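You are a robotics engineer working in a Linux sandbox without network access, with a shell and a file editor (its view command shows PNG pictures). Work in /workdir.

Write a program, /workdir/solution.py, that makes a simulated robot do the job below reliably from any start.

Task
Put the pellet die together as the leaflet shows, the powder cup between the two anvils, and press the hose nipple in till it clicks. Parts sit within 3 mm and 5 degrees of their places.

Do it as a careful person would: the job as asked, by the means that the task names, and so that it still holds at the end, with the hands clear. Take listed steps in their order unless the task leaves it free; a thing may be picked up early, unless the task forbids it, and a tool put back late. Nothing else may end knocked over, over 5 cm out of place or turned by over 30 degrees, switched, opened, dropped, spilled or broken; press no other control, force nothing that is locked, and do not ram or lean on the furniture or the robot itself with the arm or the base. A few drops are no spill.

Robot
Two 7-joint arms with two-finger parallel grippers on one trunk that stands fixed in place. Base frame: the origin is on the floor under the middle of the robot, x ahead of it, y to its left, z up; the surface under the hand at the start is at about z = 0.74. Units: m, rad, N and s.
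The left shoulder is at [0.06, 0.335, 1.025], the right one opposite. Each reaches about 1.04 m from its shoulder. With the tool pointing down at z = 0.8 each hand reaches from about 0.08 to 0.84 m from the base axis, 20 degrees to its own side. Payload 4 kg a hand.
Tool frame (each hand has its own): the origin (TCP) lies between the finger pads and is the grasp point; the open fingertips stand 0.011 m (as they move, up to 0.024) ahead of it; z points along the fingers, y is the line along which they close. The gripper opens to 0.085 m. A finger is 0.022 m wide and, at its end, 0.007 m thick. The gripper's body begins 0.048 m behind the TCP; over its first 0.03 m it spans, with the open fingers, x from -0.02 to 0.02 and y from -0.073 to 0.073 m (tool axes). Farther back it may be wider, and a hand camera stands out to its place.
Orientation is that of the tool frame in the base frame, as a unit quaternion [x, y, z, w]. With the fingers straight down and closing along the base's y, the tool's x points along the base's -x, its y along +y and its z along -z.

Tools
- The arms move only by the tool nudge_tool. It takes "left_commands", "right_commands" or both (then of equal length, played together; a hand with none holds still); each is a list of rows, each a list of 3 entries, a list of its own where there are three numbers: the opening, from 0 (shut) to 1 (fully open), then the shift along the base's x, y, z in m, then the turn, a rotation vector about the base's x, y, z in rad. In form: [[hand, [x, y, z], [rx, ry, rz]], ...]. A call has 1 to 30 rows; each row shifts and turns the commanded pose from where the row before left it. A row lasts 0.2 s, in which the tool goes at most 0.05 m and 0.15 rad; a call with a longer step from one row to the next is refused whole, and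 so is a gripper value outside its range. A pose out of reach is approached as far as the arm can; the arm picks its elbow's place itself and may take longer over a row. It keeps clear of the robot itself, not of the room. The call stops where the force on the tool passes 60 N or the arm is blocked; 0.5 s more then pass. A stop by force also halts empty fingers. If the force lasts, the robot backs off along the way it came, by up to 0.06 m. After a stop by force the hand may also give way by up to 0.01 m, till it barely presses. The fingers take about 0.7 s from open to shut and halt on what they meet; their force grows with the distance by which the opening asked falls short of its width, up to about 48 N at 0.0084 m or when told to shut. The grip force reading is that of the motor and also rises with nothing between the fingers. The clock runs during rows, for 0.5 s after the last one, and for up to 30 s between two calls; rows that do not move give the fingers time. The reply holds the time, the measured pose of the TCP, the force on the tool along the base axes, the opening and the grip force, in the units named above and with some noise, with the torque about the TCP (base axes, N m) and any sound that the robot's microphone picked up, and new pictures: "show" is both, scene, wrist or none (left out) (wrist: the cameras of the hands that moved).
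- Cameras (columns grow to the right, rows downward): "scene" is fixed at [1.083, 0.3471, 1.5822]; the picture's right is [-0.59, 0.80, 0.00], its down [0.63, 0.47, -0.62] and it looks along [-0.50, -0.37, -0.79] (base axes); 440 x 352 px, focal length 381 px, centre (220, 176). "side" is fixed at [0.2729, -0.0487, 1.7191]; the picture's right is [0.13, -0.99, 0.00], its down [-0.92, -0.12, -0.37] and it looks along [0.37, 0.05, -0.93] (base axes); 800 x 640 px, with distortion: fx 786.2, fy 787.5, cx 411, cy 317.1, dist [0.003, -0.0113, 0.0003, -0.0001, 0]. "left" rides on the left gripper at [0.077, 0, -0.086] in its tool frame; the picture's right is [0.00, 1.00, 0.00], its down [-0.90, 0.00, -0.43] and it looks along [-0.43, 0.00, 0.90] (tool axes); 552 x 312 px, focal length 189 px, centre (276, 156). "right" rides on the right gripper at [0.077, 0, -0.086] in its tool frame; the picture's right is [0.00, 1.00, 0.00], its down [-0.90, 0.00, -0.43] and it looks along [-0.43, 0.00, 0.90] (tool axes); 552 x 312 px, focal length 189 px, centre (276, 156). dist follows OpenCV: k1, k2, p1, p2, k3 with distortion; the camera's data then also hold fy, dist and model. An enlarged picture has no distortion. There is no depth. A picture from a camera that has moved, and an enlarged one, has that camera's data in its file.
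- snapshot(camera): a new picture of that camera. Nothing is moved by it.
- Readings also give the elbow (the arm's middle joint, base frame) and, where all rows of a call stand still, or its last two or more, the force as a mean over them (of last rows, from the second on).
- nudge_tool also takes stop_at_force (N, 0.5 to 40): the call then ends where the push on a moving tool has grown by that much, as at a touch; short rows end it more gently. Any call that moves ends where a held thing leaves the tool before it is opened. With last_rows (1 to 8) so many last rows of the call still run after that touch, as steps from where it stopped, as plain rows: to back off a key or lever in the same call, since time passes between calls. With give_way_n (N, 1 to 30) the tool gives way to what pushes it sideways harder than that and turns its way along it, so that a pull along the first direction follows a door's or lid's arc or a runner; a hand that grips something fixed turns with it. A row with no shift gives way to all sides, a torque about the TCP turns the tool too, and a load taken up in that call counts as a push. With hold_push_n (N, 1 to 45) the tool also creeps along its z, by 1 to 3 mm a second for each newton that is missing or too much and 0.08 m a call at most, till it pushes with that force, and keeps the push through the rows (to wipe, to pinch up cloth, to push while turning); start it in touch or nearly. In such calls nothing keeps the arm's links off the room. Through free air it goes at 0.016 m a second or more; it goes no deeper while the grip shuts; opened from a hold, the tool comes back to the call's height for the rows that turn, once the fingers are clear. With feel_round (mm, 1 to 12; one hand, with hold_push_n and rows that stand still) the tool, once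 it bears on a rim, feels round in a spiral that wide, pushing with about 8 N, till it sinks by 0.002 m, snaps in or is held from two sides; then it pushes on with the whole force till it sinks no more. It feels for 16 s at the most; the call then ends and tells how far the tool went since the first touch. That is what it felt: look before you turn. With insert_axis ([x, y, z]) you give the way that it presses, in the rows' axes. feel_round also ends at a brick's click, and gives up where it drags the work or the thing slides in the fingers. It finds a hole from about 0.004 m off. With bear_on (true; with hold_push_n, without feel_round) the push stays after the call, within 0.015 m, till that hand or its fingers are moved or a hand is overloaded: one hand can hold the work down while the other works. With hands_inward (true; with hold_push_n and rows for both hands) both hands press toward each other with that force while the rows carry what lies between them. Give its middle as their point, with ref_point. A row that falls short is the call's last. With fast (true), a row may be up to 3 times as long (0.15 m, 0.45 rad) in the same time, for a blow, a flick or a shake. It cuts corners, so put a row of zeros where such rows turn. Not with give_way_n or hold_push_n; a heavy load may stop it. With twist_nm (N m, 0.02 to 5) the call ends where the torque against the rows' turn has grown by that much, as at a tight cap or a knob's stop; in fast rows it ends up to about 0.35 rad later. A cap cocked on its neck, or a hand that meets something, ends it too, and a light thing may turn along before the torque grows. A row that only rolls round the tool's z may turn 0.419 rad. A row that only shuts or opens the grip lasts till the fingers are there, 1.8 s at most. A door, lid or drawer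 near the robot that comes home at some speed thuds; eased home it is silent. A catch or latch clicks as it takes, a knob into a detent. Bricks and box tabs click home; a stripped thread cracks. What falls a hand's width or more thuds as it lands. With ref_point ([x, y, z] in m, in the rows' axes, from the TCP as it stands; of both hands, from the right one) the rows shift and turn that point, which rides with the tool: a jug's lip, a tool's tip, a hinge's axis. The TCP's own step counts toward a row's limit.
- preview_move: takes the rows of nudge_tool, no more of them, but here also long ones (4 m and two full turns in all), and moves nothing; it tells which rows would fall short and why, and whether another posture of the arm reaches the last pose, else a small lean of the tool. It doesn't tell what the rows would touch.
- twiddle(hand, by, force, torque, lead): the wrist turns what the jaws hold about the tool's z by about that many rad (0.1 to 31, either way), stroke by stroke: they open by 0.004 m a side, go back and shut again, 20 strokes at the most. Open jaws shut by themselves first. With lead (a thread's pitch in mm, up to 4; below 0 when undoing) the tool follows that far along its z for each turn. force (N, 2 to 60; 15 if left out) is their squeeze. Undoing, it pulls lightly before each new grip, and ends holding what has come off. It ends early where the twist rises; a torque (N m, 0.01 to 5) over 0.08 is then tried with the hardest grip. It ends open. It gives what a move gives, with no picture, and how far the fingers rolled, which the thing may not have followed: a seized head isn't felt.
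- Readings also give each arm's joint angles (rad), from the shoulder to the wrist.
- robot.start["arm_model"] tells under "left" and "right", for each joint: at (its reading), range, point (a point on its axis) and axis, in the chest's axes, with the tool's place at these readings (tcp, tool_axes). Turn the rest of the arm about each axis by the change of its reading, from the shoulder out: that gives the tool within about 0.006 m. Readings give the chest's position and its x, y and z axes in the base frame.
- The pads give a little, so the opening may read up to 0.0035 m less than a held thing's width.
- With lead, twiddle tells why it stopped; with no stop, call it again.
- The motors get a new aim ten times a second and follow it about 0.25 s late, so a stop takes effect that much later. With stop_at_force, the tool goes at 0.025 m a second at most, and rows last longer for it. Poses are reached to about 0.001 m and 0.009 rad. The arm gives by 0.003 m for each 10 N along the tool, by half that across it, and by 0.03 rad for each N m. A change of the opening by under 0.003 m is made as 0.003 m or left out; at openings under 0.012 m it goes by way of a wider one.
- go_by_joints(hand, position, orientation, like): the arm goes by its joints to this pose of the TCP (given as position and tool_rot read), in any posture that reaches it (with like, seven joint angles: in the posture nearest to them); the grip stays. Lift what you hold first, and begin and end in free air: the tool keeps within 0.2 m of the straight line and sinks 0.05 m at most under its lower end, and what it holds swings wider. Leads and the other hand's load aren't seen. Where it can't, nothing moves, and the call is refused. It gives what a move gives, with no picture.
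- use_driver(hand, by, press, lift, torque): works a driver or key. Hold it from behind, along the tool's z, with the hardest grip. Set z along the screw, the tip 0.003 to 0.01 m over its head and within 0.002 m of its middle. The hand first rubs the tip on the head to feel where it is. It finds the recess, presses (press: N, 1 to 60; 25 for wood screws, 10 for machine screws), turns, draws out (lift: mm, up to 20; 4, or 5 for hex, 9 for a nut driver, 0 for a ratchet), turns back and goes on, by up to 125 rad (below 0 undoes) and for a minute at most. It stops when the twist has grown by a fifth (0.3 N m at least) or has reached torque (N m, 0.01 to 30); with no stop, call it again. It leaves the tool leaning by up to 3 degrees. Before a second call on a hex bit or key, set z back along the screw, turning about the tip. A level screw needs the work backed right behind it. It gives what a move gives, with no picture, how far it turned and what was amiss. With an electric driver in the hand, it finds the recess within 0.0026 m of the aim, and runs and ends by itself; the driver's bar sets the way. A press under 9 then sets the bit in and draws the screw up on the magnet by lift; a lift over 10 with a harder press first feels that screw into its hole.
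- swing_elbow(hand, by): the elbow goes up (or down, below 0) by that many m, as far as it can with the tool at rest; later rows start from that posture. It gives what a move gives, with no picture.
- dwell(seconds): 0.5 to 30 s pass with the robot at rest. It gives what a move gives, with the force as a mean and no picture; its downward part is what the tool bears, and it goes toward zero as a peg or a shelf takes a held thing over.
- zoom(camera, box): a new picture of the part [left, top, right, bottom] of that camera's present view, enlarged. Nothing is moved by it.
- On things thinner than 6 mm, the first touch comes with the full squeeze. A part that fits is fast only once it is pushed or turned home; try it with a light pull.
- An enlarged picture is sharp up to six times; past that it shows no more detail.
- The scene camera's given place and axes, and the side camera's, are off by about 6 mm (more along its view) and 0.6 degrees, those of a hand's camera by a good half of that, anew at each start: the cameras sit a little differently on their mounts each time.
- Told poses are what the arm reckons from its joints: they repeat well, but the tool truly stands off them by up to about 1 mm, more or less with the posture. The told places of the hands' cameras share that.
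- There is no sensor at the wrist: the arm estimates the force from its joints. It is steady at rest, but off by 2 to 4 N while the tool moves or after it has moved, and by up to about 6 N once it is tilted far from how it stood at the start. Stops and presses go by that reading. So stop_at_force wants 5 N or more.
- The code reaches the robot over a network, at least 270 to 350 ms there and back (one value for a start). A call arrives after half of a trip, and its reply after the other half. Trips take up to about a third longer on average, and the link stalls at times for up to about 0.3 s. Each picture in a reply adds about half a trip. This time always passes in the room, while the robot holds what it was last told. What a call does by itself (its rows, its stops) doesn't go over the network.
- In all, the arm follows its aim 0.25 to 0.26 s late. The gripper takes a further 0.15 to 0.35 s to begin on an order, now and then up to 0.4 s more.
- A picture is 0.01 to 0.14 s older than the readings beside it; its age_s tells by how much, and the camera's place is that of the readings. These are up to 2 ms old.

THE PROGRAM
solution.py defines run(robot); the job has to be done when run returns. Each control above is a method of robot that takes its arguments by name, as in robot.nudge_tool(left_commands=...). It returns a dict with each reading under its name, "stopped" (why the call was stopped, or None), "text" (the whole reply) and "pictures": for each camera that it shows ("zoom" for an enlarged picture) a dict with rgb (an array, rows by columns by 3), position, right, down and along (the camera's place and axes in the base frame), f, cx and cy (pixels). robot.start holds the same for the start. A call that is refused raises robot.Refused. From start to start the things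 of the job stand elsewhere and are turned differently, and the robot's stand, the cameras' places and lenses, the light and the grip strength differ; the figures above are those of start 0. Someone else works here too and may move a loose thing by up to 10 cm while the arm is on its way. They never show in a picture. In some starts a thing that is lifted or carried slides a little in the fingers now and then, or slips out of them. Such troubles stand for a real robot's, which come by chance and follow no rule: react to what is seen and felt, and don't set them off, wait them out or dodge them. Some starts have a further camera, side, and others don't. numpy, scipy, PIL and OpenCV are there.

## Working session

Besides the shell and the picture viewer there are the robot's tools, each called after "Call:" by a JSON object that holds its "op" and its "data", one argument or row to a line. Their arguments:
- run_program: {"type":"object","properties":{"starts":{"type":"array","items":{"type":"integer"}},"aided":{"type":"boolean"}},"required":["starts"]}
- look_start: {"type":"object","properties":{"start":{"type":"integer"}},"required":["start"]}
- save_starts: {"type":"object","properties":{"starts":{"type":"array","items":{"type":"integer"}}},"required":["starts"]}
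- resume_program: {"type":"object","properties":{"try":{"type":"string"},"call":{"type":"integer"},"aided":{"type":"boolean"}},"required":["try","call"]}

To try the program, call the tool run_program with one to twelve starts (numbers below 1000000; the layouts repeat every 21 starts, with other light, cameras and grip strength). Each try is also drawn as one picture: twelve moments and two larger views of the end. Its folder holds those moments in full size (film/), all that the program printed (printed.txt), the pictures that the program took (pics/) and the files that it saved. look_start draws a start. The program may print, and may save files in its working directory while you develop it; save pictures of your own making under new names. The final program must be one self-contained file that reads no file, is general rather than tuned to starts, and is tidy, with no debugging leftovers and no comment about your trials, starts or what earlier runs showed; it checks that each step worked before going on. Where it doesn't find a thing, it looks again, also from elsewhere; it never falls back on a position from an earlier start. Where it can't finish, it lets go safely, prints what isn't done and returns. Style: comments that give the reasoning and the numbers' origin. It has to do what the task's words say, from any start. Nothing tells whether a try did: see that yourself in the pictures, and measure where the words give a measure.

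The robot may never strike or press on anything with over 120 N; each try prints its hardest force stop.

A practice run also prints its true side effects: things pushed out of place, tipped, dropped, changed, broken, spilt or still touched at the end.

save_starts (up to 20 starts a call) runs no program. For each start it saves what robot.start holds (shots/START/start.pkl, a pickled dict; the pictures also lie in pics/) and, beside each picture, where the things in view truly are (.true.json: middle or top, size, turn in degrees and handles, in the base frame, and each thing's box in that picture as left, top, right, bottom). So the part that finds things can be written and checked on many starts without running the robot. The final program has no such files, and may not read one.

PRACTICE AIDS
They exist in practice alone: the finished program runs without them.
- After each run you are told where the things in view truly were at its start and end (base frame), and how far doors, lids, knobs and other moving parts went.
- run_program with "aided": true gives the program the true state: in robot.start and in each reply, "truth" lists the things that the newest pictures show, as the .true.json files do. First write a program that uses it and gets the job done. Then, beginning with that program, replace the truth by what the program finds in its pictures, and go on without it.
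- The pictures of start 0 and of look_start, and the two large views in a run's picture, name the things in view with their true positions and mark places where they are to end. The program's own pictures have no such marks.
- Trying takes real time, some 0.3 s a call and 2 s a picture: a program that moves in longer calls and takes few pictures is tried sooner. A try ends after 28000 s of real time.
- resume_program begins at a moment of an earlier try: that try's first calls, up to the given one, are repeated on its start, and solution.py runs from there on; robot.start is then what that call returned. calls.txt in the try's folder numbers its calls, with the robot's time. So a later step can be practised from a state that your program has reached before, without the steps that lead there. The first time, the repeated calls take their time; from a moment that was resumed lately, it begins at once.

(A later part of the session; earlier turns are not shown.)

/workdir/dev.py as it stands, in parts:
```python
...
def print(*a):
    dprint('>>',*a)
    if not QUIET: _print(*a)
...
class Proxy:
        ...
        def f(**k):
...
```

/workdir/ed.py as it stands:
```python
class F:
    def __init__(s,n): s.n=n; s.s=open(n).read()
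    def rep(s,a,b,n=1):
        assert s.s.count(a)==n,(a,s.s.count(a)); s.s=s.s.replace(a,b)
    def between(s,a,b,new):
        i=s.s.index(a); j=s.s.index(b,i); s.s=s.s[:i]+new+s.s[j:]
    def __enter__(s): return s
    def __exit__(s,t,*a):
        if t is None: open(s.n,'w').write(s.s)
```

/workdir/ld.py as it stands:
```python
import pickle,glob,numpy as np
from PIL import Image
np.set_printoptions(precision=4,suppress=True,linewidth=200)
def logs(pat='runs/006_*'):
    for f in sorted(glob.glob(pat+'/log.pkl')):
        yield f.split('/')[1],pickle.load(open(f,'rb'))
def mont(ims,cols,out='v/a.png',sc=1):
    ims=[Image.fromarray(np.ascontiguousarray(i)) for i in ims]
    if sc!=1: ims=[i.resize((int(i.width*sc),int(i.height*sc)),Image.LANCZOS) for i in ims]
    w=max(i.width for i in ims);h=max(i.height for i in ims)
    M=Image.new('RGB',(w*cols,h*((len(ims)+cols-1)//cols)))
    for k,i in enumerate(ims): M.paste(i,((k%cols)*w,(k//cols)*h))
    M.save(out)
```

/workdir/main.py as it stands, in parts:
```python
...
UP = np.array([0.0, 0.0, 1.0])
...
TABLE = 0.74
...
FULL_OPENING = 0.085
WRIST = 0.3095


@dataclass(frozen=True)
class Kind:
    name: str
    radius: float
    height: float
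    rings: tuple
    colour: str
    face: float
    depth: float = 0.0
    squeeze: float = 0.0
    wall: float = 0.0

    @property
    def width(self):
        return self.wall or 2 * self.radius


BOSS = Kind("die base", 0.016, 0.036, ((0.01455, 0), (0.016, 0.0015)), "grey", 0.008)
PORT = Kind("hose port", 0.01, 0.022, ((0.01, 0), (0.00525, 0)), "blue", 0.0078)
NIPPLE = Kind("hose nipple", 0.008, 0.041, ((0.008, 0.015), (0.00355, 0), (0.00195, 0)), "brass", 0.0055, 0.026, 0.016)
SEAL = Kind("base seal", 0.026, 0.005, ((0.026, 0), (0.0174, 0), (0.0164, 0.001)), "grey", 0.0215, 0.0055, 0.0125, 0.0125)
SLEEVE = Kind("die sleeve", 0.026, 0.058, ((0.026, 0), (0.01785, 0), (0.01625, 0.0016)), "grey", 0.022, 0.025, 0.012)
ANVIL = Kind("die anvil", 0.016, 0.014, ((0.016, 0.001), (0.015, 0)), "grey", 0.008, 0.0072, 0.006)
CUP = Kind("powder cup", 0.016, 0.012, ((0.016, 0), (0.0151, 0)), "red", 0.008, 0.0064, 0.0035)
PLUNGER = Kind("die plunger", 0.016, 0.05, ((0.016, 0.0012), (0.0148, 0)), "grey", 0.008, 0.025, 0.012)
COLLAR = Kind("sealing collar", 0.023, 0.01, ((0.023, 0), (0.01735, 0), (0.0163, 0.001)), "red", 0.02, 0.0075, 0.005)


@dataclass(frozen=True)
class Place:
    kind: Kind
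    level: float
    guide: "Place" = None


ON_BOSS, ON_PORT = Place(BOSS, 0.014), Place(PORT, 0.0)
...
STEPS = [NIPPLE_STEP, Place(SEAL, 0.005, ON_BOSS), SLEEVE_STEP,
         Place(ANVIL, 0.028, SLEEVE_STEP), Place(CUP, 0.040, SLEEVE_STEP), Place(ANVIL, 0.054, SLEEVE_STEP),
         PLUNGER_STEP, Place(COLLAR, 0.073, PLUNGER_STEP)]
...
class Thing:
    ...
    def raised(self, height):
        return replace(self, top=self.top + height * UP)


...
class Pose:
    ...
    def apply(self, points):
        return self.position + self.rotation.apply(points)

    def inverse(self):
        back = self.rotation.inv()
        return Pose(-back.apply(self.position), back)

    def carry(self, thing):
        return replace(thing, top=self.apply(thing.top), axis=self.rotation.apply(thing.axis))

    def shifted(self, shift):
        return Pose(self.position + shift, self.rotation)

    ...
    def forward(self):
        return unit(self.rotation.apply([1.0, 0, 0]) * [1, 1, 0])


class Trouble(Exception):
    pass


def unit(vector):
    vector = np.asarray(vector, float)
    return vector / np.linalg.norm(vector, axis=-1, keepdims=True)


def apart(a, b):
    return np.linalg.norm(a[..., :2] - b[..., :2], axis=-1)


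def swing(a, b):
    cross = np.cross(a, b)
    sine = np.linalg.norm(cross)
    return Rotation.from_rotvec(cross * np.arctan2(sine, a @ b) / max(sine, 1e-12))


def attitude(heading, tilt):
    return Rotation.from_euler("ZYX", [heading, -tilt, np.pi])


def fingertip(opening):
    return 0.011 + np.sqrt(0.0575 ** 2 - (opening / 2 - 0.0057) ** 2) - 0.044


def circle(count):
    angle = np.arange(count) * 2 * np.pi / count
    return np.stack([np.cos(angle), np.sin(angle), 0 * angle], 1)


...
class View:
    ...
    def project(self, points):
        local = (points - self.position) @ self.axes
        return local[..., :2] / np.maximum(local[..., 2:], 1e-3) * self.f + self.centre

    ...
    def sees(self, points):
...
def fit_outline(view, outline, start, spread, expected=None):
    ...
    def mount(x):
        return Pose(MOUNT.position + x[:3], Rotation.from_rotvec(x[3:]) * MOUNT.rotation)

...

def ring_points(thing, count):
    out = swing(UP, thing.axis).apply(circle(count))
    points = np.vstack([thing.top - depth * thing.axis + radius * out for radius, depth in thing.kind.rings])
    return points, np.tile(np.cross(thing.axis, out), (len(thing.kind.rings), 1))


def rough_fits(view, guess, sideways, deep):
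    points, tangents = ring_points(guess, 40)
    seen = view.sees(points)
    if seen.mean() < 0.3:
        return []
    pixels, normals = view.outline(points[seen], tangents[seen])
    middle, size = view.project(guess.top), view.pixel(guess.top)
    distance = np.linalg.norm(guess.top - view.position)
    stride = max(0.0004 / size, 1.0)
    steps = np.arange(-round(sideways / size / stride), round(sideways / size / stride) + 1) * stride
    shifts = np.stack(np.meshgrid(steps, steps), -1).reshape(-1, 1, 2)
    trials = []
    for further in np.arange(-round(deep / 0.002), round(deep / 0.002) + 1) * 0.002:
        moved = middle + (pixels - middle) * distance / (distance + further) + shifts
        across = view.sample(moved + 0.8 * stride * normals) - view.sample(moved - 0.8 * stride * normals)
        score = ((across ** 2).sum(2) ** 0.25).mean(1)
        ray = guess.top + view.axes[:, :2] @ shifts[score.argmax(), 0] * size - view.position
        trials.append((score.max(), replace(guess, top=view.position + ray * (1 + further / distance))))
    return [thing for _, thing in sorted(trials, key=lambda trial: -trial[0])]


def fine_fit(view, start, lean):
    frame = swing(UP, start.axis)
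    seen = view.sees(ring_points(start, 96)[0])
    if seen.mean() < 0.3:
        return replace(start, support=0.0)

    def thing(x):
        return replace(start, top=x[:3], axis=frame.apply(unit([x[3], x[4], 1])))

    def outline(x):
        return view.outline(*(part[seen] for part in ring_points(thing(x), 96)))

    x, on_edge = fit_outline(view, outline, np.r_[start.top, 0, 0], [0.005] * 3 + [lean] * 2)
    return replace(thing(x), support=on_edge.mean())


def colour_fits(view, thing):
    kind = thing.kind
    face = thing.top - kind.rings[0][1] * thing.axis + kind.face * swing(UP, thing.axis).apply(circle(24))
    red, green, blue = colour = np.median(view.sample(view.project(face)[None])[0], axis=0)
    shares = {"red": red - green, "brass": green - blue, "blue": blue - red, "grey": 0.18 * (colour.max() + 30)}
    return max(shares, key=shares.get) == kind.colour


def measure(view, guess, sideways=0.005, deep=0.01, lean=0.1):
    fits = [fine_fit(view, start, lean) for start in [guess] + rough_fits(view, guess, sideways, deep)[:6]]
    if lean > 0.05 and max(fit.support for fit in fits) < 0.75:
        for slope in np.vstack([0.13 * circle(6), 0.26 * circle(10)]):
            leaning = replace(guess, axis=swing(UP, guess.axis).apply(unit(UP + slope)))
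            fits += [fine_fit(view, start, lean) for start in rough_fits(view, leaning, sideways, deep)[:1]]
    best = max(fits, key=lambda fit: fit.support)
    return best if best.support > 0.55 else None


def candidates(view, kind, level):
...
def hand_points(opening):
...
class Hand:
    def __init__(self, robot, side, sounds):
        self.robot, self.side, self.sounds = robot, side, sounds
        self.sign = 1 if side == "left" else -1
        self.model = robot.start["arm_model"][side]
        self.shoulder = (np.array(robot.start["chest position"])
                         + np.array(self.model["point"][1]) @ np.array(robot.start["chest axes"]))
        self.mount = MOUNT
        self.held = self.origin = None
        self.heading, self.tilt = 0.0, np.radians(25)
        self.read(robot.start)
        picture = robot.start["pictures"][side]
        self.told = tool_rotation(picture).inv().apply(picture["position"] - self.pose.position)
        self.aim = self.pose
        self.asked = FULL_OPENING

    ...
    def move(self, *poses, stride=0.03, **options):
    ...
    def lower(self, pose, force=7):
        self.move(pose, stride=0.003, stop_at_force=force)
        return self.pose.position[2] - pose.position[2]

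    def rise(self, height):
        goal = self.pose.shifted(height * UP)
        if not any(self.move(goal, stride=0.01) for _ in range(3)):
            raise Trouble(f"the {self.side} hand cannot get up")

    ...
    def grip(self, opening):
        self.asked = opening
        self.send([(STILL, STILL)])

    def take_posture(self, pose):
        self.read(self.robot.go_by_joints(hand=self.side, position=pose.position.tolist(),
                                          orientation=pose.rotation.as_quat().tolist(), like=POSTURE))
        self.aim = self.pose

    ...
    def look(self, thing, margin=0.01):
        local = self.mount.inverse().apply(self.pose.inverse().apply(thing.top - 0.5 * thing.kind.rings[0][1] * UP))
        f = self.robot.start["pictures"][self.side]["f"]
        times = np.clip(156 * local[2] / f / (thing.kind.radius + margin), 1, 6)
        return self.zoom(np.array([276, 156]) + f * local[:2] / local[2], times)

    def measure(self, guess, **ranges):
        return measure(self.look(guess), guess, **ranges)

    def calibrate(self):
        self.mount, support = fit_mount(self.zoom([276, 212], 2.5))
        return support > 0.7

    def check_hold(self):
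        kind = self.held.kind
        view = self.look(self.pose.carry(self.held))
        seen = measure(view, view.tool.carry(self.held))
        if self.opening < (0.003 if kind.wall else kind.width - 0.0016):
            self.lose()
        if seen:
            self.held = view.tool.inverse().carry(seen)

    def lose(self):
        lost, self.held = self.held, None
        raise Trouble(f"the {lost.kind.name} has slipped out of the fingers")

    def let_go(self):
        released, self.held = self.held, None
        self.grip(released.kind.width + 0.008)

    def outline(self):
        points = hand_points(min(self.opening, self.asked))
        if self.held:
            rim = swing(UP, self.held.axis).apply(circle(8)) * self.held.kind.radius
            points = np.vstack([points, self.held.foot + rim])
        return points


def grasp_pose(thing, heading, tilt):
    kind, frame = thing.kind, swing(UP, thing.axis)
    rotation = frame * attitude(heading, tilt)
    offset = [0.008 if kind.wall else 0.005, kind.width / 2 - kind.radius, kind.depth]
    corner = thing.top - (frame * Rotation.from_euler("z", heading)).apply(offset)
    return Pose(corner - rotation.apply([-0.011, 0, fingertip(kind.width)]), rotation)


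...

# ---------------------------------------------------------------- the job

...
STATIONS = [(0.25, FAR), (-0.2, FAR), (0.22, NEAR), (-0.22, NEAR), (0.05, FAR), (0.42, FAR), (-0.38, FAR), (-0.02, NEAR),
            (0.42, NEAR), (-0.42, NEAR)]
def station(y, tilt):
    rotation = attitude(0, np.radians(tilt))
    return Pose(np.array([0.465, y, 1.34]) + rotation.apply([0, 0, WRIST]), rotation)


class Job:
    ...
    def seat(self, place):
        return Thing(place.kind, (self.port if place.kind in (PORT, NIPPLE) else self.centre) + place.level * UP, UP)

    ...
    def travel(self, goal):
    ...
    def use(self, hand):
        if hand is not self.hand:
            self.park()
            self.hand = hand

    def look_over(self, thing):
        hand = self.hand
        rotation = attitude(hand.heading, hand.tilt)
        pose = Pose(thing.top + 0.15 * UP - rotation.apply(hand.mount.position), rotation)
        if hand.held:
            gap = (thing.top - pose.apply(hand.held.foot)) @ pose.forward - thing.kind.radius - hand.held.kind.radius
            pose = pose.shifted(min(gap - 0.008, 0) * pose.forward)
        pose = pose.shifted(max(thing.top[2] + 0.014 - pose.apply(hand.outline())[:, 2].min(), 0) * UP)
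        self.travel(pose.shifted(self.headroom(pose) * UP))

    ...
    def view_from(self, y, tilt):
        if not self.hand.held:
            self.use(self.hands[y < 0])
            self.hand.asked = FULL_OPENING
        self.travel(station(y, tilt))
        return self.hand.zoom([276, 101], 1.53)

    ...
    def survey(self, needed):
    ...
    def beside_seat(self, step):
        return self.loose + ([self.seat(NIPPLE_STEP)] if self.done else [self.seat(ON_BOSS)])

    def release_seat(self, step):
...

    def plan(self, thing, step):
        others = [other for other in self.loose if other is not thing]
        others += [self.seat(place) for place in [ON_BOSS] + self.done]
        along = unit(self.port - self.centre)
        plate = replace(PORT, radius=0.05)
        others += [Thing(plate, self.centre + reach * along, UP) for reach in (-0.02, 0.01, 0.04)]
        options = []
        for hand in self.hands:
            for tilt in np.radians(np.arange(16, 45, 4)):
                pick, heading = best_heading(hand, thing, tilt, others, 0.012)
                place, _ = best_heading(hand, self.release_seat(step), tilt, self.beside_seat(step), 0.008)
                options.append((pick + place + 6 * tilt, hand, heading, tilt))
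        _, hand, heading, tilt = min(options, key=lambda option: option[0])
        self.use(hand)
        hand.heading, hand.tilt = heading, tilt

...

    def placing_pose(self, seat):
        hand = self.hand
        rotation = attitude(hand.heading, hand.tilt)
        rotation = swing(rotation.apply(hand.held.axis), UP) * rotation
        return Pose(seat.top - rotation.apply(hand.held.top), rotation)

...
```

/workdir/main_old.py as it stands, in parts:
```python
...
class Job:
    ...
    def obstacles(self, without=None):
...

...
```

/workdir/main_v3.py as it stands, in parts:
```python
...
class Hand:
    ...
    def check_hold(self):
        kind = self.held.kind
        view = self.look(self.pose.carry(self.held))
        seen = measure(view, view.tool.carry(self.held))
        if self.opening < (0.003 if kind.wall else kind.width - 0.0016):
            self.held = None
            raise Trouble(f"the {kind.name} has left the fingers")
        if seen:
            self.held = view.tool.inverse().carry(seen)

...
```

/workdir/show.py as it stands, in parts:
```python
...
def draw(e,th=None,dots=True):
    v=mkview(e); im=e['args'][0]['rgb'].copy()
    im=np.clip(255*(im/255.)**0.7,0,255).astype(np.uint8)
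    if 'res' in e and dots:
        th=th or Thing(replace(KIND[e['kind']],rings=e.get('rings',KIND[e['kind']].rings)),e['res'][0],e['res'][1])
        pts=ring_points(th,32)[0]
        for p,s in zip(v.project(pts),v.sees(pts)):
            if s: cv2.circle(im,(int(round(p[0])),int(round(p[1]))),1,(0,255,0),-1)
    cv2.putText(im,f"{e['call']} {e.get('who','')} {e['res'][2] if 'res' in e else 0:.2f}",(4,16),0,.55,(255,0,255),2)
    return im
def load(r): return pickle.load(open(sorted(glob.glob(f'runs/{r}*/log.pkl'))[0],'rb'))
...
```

View /workdir/v/a.png

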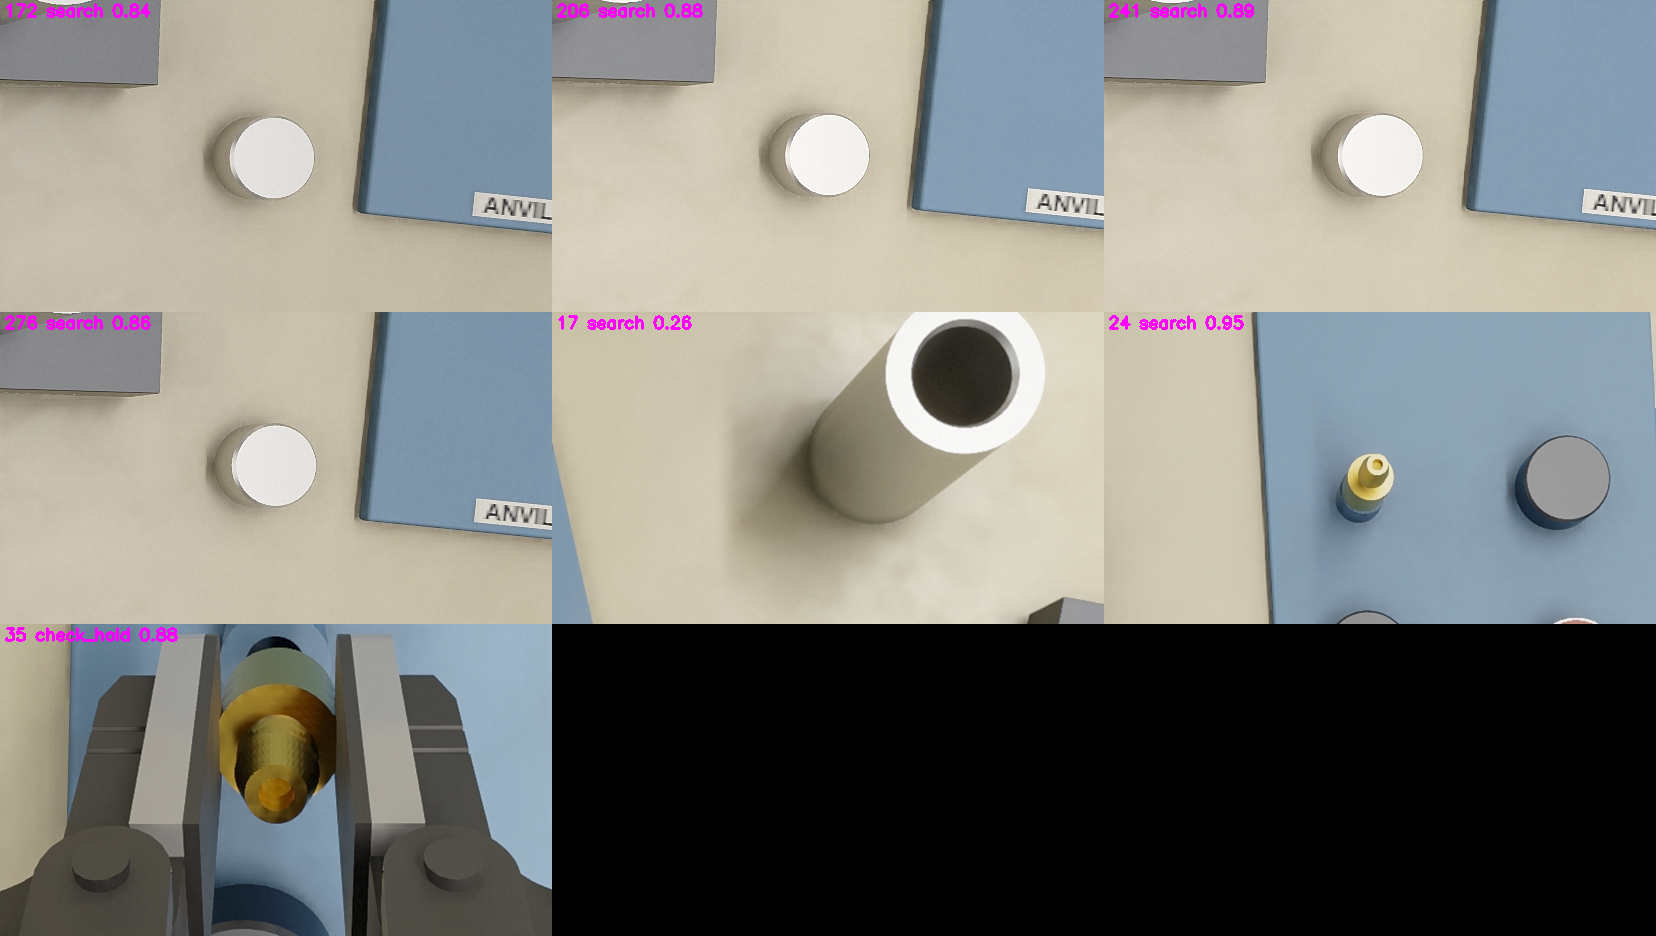

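```bash
cd /workdir && cat ik.py | head -60; cat > t9.py <<'E'
from show import *
import json
ims=[]
for n in range(21):
    s=pickle.load(open(f'shots/{n}/start.pkl','rb'))
    if n==0: print(s['arm_model']['left']['range'])
    p=s['pictures']['right']; R=np.array([p['right'],p['down'],p['along']]).T
    X,Y=np.meshgrid(np.arange(0.6,0.2,-0.002),np.arange(-0.05,-0.45,-0.002),indexing='ij')
    P=(np.stack([X,Y,0*X+0.74],-1)-p['position'])@R
    uv=(P[...,:2]/P[...,2:]*p['f']+[p['cx'],p['cy']]).astype(np.float32)
    im=cv2.remap(p['rgb'],uv,None,1).copy()
    for x in (0.3,0.35,0.4): cv2.line(im,(0,int((0.6-x)/0.002)),(30,int((0.6-x)/0.002)),(255,0,255))
    ims.append(im)
mont(ims,7,'v/a.png',1)
E
python t9.py
```

```text
import pickle,numpy as np
from scipy.spatial.transform import Rotation as R
from scipy.optimize import least_squares
np.set_printoptions(precision=3,suppress=True,linewidth=200)
d=pickle.load(open('shots/0/start.pkl','rb'))
def fk(side,q):
    m=d['arm_model'][side]; P=np.array(m['point']+[m['tcp']]); A=np.array(m['axis']); T=R.from_matrix(np.array(m['tool_axes']).T)
    for i in range(7):
        r=R.from_rotvec(A[i]/np.linalg.norm(A[i])*(q[i]-m['at'][i])); c=P[i].copy()
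        P[i:]=c+r.apply(P[i:]-c); A[i+1:]=r.apply(A[i+1:]) if i<6 else A[i+1:]; T=r*T
    P=P+d['chest position']
    return P[7],T,P[3]
def ik(side,p,rot,q1):
    f=lambda x:(lambda o:np.r_[o[0]-p,(o[1]*rot.inv()).as_rotvec()*.3])(fk(side,np.r_[q1,x]))
    s=least_squares(f,[.5,-.6,1.5,.3,.9,-.7]); q=np.r_[q1,s.x]
    return q,fk(side,q)[2],s.cost
if __name__=='__main__':
  for side,y in(('left',.25),('right',-.2)):
    for q1 in (0.2,0,-.2,-.4,-.6):
        print(side,*ik(side,np.array([.6,y,1.06]),R.from_euler('ZYX',[0,-np.radians(25),np.pi]),q1))
[[-3.05433, 3.05433], [-2.19911, 2.19911], [-3.05433, 3.05433], [0.03491, 2.53073], [-3.05433, 3.05433], [-2.04204, 2.04204], [-3.05433, 3.05433]]
```

View /workdir/v/a.png

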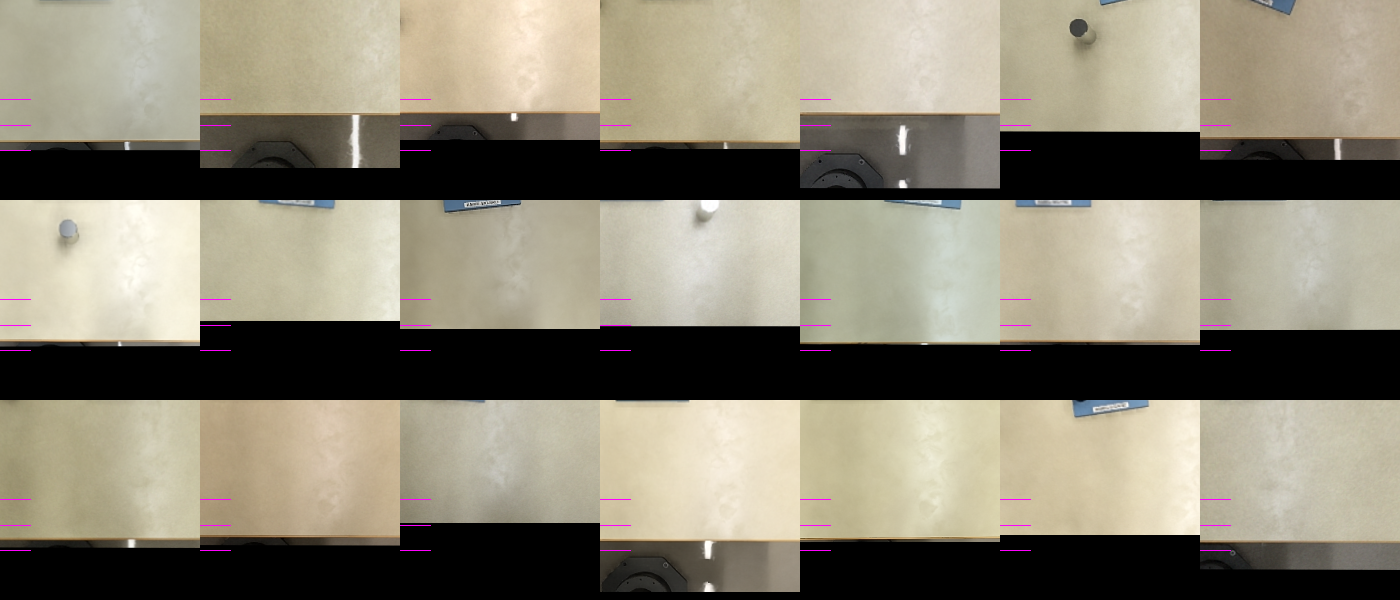

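```bash
cd /workdir && python - <<'E'
from ed import F
with F('main.py') as f:
    f.rep('''    wall: float = 0.0

    @property
    def width(self):
        return self.wall or 2 * self.radius
''','''    wall: float = 0.0
    steps: tuple = ()

    @property
    def barrels(self):
        return self.steps or ((self.radius, 0.0, self.height),)
''')
    f.rep('"brass", 0.0055, 0.026, 0.016)','"brass", 0.0055, 0.026, 0.016,\n              steps=((0.0045, 0, 0.015), (0.008, 0.015, 0.031), (0.005, 0.031, 0.041)))')
    f.rep('''    @property
    def lean(self):
        return np.degrees(np.arccos(min(self.axis[2], 1.0)))
''','''    @property
    def middle(self):
        return self.top - self.axis * self.kind.height / 2

    @property
    def lean(self):
        return np.degrees(np.arccos(np.clip(self.axis[2], -1, 1)))

    @property
    def fallen(self):
        return self.lean > 25

    @property
    def lying(self):
        return 25 < self.lean < 155

    def extent(self, direction):
        along = min(abs(self.axis @ direction), 1.0)
        return 2 * self.kind.radius * np.sqrt(1 - along ** 2) + self.kind.height * along

    def flipped(self):
        return replace(self, top=self.foot, axis=-self.axis)
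''')
    f.between('def ring_points(thing, count):','def rough_fits(','''def visible_edges(view, thing, count):
    axis, sight = thing.axis, view.position - thing.top
    out = swing(UP, axis).apply(circle(count))
    edges = [(depth, radius * out, np.cross(axis, out)) for radius, depth in thing.kind.rings if sight @ axis > 0]
    sight -= (sight @ axis) * axis
    for radius, first, last in thing.kind.barrels if thing.lying else ():
        near = out[out @ sight > radius]
        edges += [(depth, radius * near, np.cross(axis, near)) for depth in (first, last)]
        depths = np.linspace(first, last, int(count * (last - first) / 0.08) + 4)[1:-1, None]
        graze = np.arccos(min(radius / np.linalg.norm(sight), 1))
        for flank in Rotation.from_rotvec([graze * axis, -graze * axis]).apply(unit(sight)):
            edges.append((depths, radius * flank, axis + 0 * depths))
    points = np.vstack([thing.top - depth * axis + radial for depth, radial, _ in edges])
    seen = view.sees(points)
    return (points[seen], np.vstack([tangent for *_, tangent in edges])[seen]) if seen.mean() > 0.3 else None


''')
    f.rep('''    points, tangents = ring_points(guess, 40)
    seen = view.sees(points)
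    if seen.mean() < 0.3:
        return []
    pixels, normals = view.outline(points[seen], tangents[seen])
''','''    if not (edges := visible_edges(view, guess, 40)):
        return []
    pixels, normals = view.outline(*edges)
''')
    f.between('def fine_fit(','def colour_fits','''def fine_fit(view, start, lean):
    if not (edges := visible_edges(view, start, 96)):
        return replace(start, support=0.0)
    across = swing(UP, start.axis).apply(np.eye(3)[:2])

    def motion(x):
        turn = Rotation.from_rotvec(x[3:] @ across)
        return Pose(start.top + x[:3] - turn.apply(start.top), turn)

    def outline(x):
        moved = motion(x)
        return view.outline(moved.apply(edges[0]), moved.rotation.apply(edges[1]))

    x, on_edge = fit_outline(view, outline, np.zeros(5), [0.005] * 3 + [lean] * 2)
    return replace(motion(x).carry(start), support=on_edge.mean())


''')
    f.rep('''def measure(view, guess, sideways=0.005, deep=0.01, lean=0.1):
''','''def measure(view, guess, sideways=0.005, deep=0.01, lean=0.1):
    if guess.kind is not NIPPLE and (view.position - guess.middle) @ guess.axis < 0:
        seen = measure(view, guess.flipped(), sideways, deep, lean)
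        return seen and seen.flipped()
''')
    f.rep('''        local = self.mount.inverse().apply(self.pose.inverse().apply(thing.top - 0.5 * thing.kind.rings[0][1] * UP))
''','''        kind = thing.kind
        target, size = ((thing.middle, np.hypot(kind.radius, kind.height / 2)) if thing.fallen
                        else (thing.top - 0.5 * kind.rings[0][1] * UP, kind.radius))
        local = self.mount.inverse().apply(self.pose.inverse().apply(target))
''')
    f.rep('(thing.kind.radius + margin), 1, 6)','(size + margin), 1, 6)')
    f.between('    def check_hold(self):','    def lose(','''    def check_hold(self):
        if self.opening < (0.003 if self.width == self.held.kind.wall else self.width - 0.0016):
            self.lose()
        expected = self.pose.carry(self.held)
        if expected.fallen:
            return
        for slide in (0.0, 0.009, 0.018):
            view = self.look(expected.raised(-slide))
            if seen := measure(view, view.tool.carry(self.held).raised(-slide)):
                self.held = view.tool.inverse().carry(seen)
                return

''')
    f.rep('''        released, self.held = self.held, None
        self.grip(released.kind.width + 0.008)
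''','''        self.held = None
        self.grip(self.width + 0.008)
''')
    f.rep('self.held = self.origin = None','self.held = self.origin = self.width = None')
    f.rep('points = np.vstack([points, self.held.foot + rim])','points = np.vstack([points, self.held.foot + rim, self.held.top + rim])')
    f.between('def grasp_pose(','# ---------------------------------------------------------------- the job','''def top_grasp(thing, heading, tilt):
    kind, frame = thing.kind, swing(UP, thing.axis)
    width = kind.wall or 2 * kind.radius
    rotation = frame * attitude(heading, tilt)
    offset = [0.008 if kind.wall else 0.005, width / 2 - kind.radius, kind.depth]
    corner = thing.top - (frame * Rotation.from_euler("z", heading)).apply(offset)
    return Pose(corner - rotation.apply([-0.011, 0, fingertip(width)]), rotation), width


def side_grasp(thing, heading, tilt):
    width = 2 * thing.kind.radius
    if thing.lying:
        along = np.arctan2(thing.axis[1], thing.axis[0])
        quarters = round((heading - along) / QUARTER)
        heading, width = along + quarters * QUARTER, thing.kind.height if quarters % 2 else width
    rotation = attitude(heading, tilt)
    room = thing.extent(UP) / 2 - 0.002
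    back = room / 2
    aside = min((room - back * np.cos(tilt)) / np.sin(tilt) - 0.011, 0)
    return Pose(thing.middle - rotation.apply([aside, 0, fingertip(width) - back]), rotation), width


def grasp(thing, heading, tilt):
    return (side_grasp if thing.fallen else top_grasp)(thing, heading, tilt)


def best_heading(hand, thing, tilt, others, room):
    bearing = hand.bearing(thing)
    options = []
    for off in np.radians(np.arange(-70, 71, 7)):
        pose, width = grasp(thing, bearing + off, tilt)
        off = (pose.heading - bearing + np.pi) % (2 * np.pi) - np.pi if thing.fallen else off
        placed = pose.apply(hand_points(width + room))
        clear = min([np.maximum(apart(placed, other.top) - other.kind.radius, placed[:, 2] - other.top[2]).min()
                     for other in others], default=1)
        stretch = max(hand.stretch(pose), hand.stretch(pose.shifted((0.88 - pose.position[2]) * UP)))
        cost = off ** 2 + 2 * (max(0.008 - clear, 0) / 0.004) ** 2 + (max(stretch - 0.70, 0) / 0.01) ** 2
        if thing.lying and width == thing.kind.height:
            cost += 1.5 + abs(thing.lean - 90) / 5
        options.append((cost, bearing + off))
    return min(options)


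''')
    f.rep('''        return unit(self.rotation.apply([1.0, 0, 0]) * [1, 1, 0])
''','''        return unit(self.rotation.apply([1.0, 0, 0]) * [1, 1, 0])

    @property
    def heading(self):
        return np.arctan2(self.forward[1], self.forward[0])
''')
    f.rep('WRIST = 0.3095\n','WRIST = 0.3095\nQUARTER = np.pi / 2\n')
    f.rep('''        rotation = attitude(hand.heading, hand.tilt)
        pose = Pose(thing.top + 0.15 * UP - rotation.apply(hand.mount.position), rotation)
''','''        rotation = attitude(hand.heading, min(hand.tilt, np.radians(44)))
        pose = Pose((thing.middle if thing.fallen else thing.top) + 0.15 * UP - rotation.apply(hand.mount.position), rotation)
''')
    f.between('    def plan(self, thing, step):','    def placing_pose','''    def obstacles(self):
        along = unit(self.port - self.centre)
        plate = [Thing(replace(PORT, radius=0.05), self.centre + reach * along, UP) for reach in (-0.02, 0.01, 0.04)]
        return self.loose + plate + [self.seat(place) for place in [ON_BOSS] + self.done]

    def plan(self, thing, step):
        options = []
        for hand in self.hands:
            for tilt in np.radians(np.arange(16, 45, 4)):
                cost, heading = best_heading(hand, thing, tilt, self.obstacles(), 0.012)
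                if not thing.fallen:
                    cost += best_heading(hand, self.release_seat(step), tilt, self.beside_seat(step), 0.008)[0]
                options.append((cost + 6 * tilt, hand, heading, tilt))
        _, hand, heading, tilt = min(options, key=lambda option: option[0])
        self.use(hand)
        hand.heading, hand.tilt = heading, tilt

    def take(self, thing):
        hand, kind = self.hand, thing.kind

        def aim_at(guess):
            seen = hand.measure(guess, sideways=0.006, deep=0.012)
            if not seen:
                raise Trouble(f"the {kind.name} is no longer where it was")
            seen.axis = seen.axis if seen.lean > 3 else UP
            return seen, grasp(seen, hand.heading, hand.tilt)[0]

        hand.width = grasp(thing, hand.heading, hand.tilt)[1]
        hand.asked = hand.width + 0.012
        self.look_over(thing)
        thing, pose = aim_at(thing)
        depth = thing.extent(UP) - 0.002 if thing.fallen else kind.depth
        self.travel(pose.shifted((depth + 0.008) * (UP if thing.fallen else thing.axis)))
        thing, pose = aim_at(thing)
        if hand.lower(pose, force=8) > (0.004 if thing.fallen else depth / 2):
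            raise Trouble(f"the fingers met something beside the {kind.name}")
        hand.grip(max(hand.width - kind.squeeze, 0))
        hand.held, hand.origin = hand.pose.inverse().carry(thing), hand.pose
        hand.move(hand.aim.shifted(0.022 * UP), stride=0.008)
        hand.check_hold()

    def work_spot(self):
        spots = [np.array([0.46, y, TABLE]) for y in (0, 0.06, -0.06, 0.12, -0.12)]
        return max(spots, key=lambda spot: min([0.14] + [apart(spot, other.top) for other in self.obstacles()]))

    def set_down(self, rotation, spot, axis):
        hand = self.hand
        rotation = swing(rotation.apply(hand.held.axis), axis) * rotation
        pose = Pose(spot - rotation.apply(hand.held.middle), rotation)
        pose = pose.shifted(pose.carry(hand.held).extent(UP) / 2 * UP)
        pose = pose.shifted(max(TABLE + 0.0015 - pose.apply(hand_points(hand.width))[:, 2].min(), 0) * UP)
        if apart(hand.pose.position, pose.position) > 0.05:
            self.travel(pose.shifted(0.022 * UP))
        else:
            hand.move(pose.shifted(0.022 * UP))
        hand.lower(pose, force=6)
        thing = hand.pose.carry(hand.held)
        hand.let_go()
        hand.rise(0.04)
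        return thing.raised(TABLE + thing.extent(UP) / 2 - thing.middle[2])

    def turn_over(self, thing, step):
        spot = self.work_spot()
        if apart(thing.middle, spot) < 0.04 and abs(thing.axis[0]) < 0.35 and thing.lean > 80:
            self.use(self.hands[int(thing.axis[1] < 0)] if thing.lying else self.hand)
            hand = self.hand
            hand.heading, hand.tilt = -QUARTER * hand.sign, np.radians(60)
            self.take(thing)
            rotation = attitude(hand.pose.heading, np.radians(-30))
            spot = np.r_[hand.pose.carry(hand.held).middle[:2], TABLE]
        else:
            self.plan(thing, step)
            self.take(thing)
            hand = self.hand
            rotation = attitude(0 if hand.width == thing.kind.height else -QUARTER * hand.sign, hand.tilt)
        axis = rotation.apply(hand.held.axis)
        return self.set_down(rotation, spot, np.sign(axis) * (np.abs(axis) == np.abs(axis).max()))

    def pick(self, step):
        kind = step.kind
        if not any(thing.kind is kind for thing in self.loose):
            self.survey(kind)
        thing = next(thing for thing in self.loose if thing.kind is kind)
        self.loose.remove(thing)
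        for _ in range(4):
            if thing.fallen:
                thing = self.turn_over(thing, step)
        self.plan(thing, step)
        self.take(thing)

''')
with F('show.py') as f:
    f.rep('''        pts=ring_points(th,32)[0]
        for p,s in zip(v.project(pts),v.sees(pts)):
            if s: cv2''','''        if th.kind.name!='hose nipple' and (v.position-th.middle)@th.axis<0: th=th.flipped()
        pts=visible_edges(v,th,32)
        for p in v.project(pts[0]) if pts else []:
            cv2''')
E
cat > scen1.py <<'E'

def _scen(job):
    for hand, where in zip(job.hands, STATIONS):
        hand.take_posture(station(*where)); hand.calibrate()
    import random
    k=int(abs(job.hands[0].pose.position[0]*0+robot_id[0]))
    step=[STEPS[0],STEPS[6],STEPS[2],STEPS[4],STEPS[3],STEPS[7]][k%6]
    print('KIND',step.kind.name)
    job.pick(step)
    h=job.hand
    t=job.set_down(attitude(-QUARTER*h.sign,h.tilt),job.work_spot(),UP)
    # pretend it is upside down, to lay it on its side
    real=Hand.measure
    Hand.measure=lambda s,g,**k:(lambda r:r and r.flipped())(real(s,g.flipped(),**k))
    t=job.turn_over(t.flipped(),step).flipped()
    Hand.measure=real
    for w in STATIONS[2:4]+[STATIONS[7]]: candidates(job.view_from(*w),step.kind,0.76)
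    if step.kind not in(NIPPLE,CUP): pass
    t=job.turn_over(t,step)
    job.plan(t,step); job.take(t)
robot_id=[0]
Job.run=_scen
_run2=run
def run(robot):
    robot_id[0]=round(robot.start['right_position'][0]*1e4)
    _run2(robot)
E
cat main.py dev.py scen1.py > solution.py; python -c "import solution"; python - <<'E'
import pickle
print([(n,round(pickle.load(open(f'/workdir/shots/{n}/start.pkl','rb'))['right_position'][0]*1e4)%6) for n in range(21)])
E
```

```text
[(0, 0), (1, 3), (2, 3), (3, 1), (4, 2), (5, 1), (6, 2), (7, 1), (8, 4), (9, 0), (10, 0), (11, 3), (12, 3), (13, 1), (14, 4), (15, 3), (16, 2), (17, 3), (18, 2), (19, 1), (20, 1)]
```

Call:
{"op": "run_program", "data": {
  "starts": [0,3,4,1,8],
  "aided": true
}}

```text
start 0: the program ran to its end; ended at 111 s after 58 calls; force stops 0; side effects: none; picture: runs/024_start0/film.png
truly, at the start (base frame, m): die base middle [0.648, 0.042, 0.758], turned -94.0 degrees; base seal middle [0.662, 0.28, 0.756], turned -77.0 degrees; die sleeve middle [0.543, 0.169, 0.769], turned 107.0 degrees; sealing collar middle [0.633, 0.341, 0.751], turned -68.0 degrees; die anvil middle [0.655, -0.158, 0.753], turned -90.0 degrees; die anvil middle [0.715, -0.235, 0.753], turned -90.0 degrees; garnet powder cup middle [0.648, -0.235, 0.752], turned -90.0 degrees; die plunger middle [0.888, -0.215, 0.765], turned 54.0 degrees; hose nipple middle [0.715, -0.16, 0.77], turned -90.0 degrees; sleeve board middle [0.706, 0.323, 0.747], turned -77.0 degrees; anvil board middle [0.71, -0.2, 0.75], turned -90.0 degrees
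truly, at the end (base frame, m): die base middle [0.648, 0.042, 0.758], turned -94.0 degrees; base seal middle [0.662, 0.28, 0.756], turned -77.0 degrees; die sleeve middle [0.543, 0.169, 0.769], turned 107.0 degrees; sealing collar middle [0.633, 0.341, 0.751], turned -68.0 degrees; die anvil middle [0.655, -0.158, 0.753], turned -90.0 degrees; die anvil middle [0.715, -0.235, 0.753], turned -90.0 degrees; garnet powder cup middle [0.648, -0.235, 0.752], turned -90.0 degrees; die plunger middle [0.888, -0.215, 0.765], turned 54.0 degrees; hose nipple middle [0.459, -0.001, 0.748], turned -2.0 degrees; anvil board middle [0.71, -0.2, 0.75], turned -90.0 degrees; sleeve board middle [0.706, 0.323, 0.747], turned -77.0 degrees
KIND hose nipple
y", line 728, in aim_at
    raise Trouble(f"the {kind.name} is no longer where it was")
<run_path>.Trouble: the hose nipple is no longer where it was

start 3: the program ran to its end; ended at 145 s after 73 calls; force stops 0; side effects: die plunger is still touched; picture: runs/024_start3/film.png
truly, at the start (base frame, m): die base middle [0.713, 0.034, 0.758], turned -67.0 degrees; base seal middle [0.652, 0.225, 0.756], turned -84.0 degrees; die sleeve middle [0.619, 0.434, 0.769], turned 176.0 degrees; sealing collar middle [0.793, 0.237, 0.751], turned -135.0 degrees; die anvil middle [0.655, -0.158, 0.753], turned -90.0 degrees; die anvil middle [0.715, -0.235, 0.753], turned -90.0 degrees; garnet powder cup middle [0.66, -0.226, 0.752], turned -54.0 degrees; die plunger middle [0.593, -0.032, 0.765], turned 129.0 degrees; hose nipple middle [0.715, -0.16, 0.77], turned -90.0 degrees; sleeve board middle [0.701, 0.262, 0.747], turned -84.0 degrees; anvil board middle [0.71, -0.2, 0.75], turned -90.0 degrees
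truly, at the end (base frame, m): die base middle [0.713, 0.034, 0.758], turned -67.0 degrees; base seal middle [0.652, 0.225, 0.756], turned -84.0 degrees; die sleeve middle [0.619, 0.434, 0.769], turned 176.0 degrees; sealing collar middle [0.793, 0.237, 0.751], turned -135.0 degrees; die anvil middle [0.655, -0.158, 0.753], turned -90.0 degrees; die anvil middle [0.715, -0.235, 0.753], turned -90.0 degrees; garnet powder cup middle [0.66, -0.226, 0.752], turned -54.0 degrees; die plunger middle [0.46, 0.002, 0.787], turned 72.0 degrees; hose nipple middle [0.715, -0.16, 0.77], turned -90.0 degrees; anvil board middle [0.71, -0.2, 0.75], turned -90.0 degrees; sleeve board middle [0.701, 0.262, 0.747], turned -84.0 degrees
KIND die plunger

start 4: the program ran to its end; ended at 52 s after 30 calls; force stops 0; side effects: none; picture: runs/024_start4/film.png
truly, at the start (base frame, m): die base middle [0.696, 0.068, 0.758], turned -105.0 degrees; base seal middle [0.709, 0.34, 0.756], turned -99.0 degrees; die sleeve middle [0.665, 0.216, 0.769], turned 144.0 degrees; sealing collar middle [0.686, 0.417, 0.751], turned 104.0 degrees; die anvil middle [0.705, -0.108, 0.753], turned -90.0 degrees; die anvil middle [0.765, -0.185, 0.753], turned -90.0 degrees; garnet powder cup middle [0.679, -0.179, 0.752], turned 103.0 degrees; die plunger middle [0.811, 0.048, 0.765], turned 121.0 degrees; hose nipple middle [0.765, -0.11, 0.77], turned -90.0 degrees
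truly, at the end (base frame, m): die base middle [0.696, 0.068, 0.758], turned -105.0 degrees; base seal middle [0.709, 0.34, 0.756], turned -99.0 degrees; die sleeve middle [0.72, 0.247, 0.766], turned 120.0 degrees; sealing collar middle [0.686, 0.417, 0.751], turned 104.0 degrees; die anvil middle [0.705, -0.108, 0.753], turned -90.0 degrees; die anvil middle [0.765, -0.185, 0.753], turned -90.0 degrees; garnet powder cup middle [0.679, -0.179, 0.752], turned 103.0 degrees; die plunger middle [0.811, 0.048, 0.765], turned 121.0 degrees; hose nipple middle [0.765, -0.11, 0.77], turned -90.0 degrees; sleeve board middle [0.766, 0.364, 0.747], turned -99.0 degrees; anvil board middle [0.76, -0.15, 0.75], turned -90.0 degrees; leaflet middle [1.036, 0.13, 0.873], turned -89.0 degrees
KIND die sleeve
, in lose
    raise Trouble(f"the {lost.kind.name} has slipped out of the fingers")
<run_path>.Trouble: the die sleeve has slipped out of the fingers

start 1: the program ran to its end; ended at 105 s after 58 calls; force stops 0; side effects: none; picture: runs/024_start1/film.png
truly, at the start (base frame, m): die base middle [0.71, -0.08, 0.758], turned -101.0 degrees; base seal middle [0.7, 0.171, 0.756], turned -77.0 degrees; die sleeve middle [0.827, 0.033, 0.769], turned -129.0 degrees; sealing collar middle [0.771, 0.322, 0.745], turned -11.0 degrees; die anvil middle [0.684, -0.262, 0.753], turned -87.0 degrees; die anvil middle [0.748, -0.336, 0.753], turned -87.0 degrees; garnet powder cup middle [0.681, -0.34, 0.752], turned -87.0 degrees; die plunger middle [0.831, -0.132, 0.765], turned -79.0 degrees; hose nipple middle [0.744, -0.261, 0.77], turned -87.0 degrees; anvil board middle [0.741, -0.301, 0.75], turned -87.0 degrees
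truly, at the end (base frame, m): die base middle [0.71, -0.08, 0.758], turned -101.0 degrees; base seal middle [0.7, 0.171, 0.756], turned -77.0 degrees; die sleeve middle [0.827, 0.033, 0.769], turned -129.0 degrees; sealing collar middle [0.771, 0.322, 0.745], turned -11.0 degrees; die anvil middle [0.684, -0.262, 0.753], turned -87.0 degrees; die anvil middle [0.748, -0.336, 0.753], turned -87.0 degrees; garnet powder cup middle [0.459, -0.002, 0.756], turned 0.0 degrees; die plunger middle [0.831, -0.132, 0.765], turned -79.0 degrees; hose nipple middle [0.744, -0.261, 0.77], turned -87.0 degrees; anvil board middle [0.741, -0.301, 0.75], turned -87.0 degrees; sleeve board middle [0.744, 0.214, 0.747], turned -77.0 degrees
KIND powder cup
ne 347, in measure
    seen = measure(view, guess.flipped(), sideways, deep, lean)
TypeError: measure() takes 2 positional arguments but 5 were given

start 8: the program ran to its end; ended at 113 s after 63 calls; force stops 0; side effects: none; picture: runs/024_start8/film.png
truly, at the start (base frame, m): die base middle [0.655, -0.011, 0.758], turned -61.0 degrees; base seal middle [0.674, 0.196, 0.756], turned -96.0 degrees; die sleeve middle [0.538, 0.119, 0.769], turned 159.0 degrees; sealing collar middle [0.787, 0.369, 0.745], turned -87.0 degrees; die anvil middle [0.639, -0.191, 0.753], turned -152.0 degrees; die anvil middle [0.7, -0.287, 0.753], turned -95.0 degrees; garnet powder cup middle [0.633, -0.282, 0.752], turned -95.0 degrees; die plunger middle [0.779, -0.025, 0.765], turned -60.0 degrees; hose nipple middle [0.706, -0.212, 0.77], turned -95.0 degrees; anvil board middle [0.698, -0.252, 0.75], turned -95.0 degrees
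truly, at the end (base frame, m): die base middle [0.655, -0.011, 0.758], turned -61.0 degrees; base seal middle [0.674, 0.196, 0.756], turned -96.0 degrees; die sleeve middle [0.538, 0.119, 0.769], turned 159.0 degrees; sealing collar middle [0.787, 0.369, 0.745], turned -87.0 degrees; die anvil middle [0.639, -0.191, 0.753], turned -152.0 degrees; die anvil middle [0.458, 0.0, 0.756], turned 0.0 degrees; garnet powder cup middle [0.633, -0.282, 0.752], turned -95.0 degrees; die plunger middle [0.779, -0.025, 0.765], turned -60.0 degrees; hose nipple middle [0.706, -0.212, 0.77], turned -95.0 degrees; anvil board middle [0.698, -0.252, 0.75], turned -95.0 degrees; sleeve board middle [0.729, 0.223, 0.747], turned -96.0 degrees
KIND die anvil
ne 347, in measure
    seen = measure(view, guess.flipped(), sideways, deep, lean)
TypeError: measure() takes 2 positional arguments but 5 were given
```

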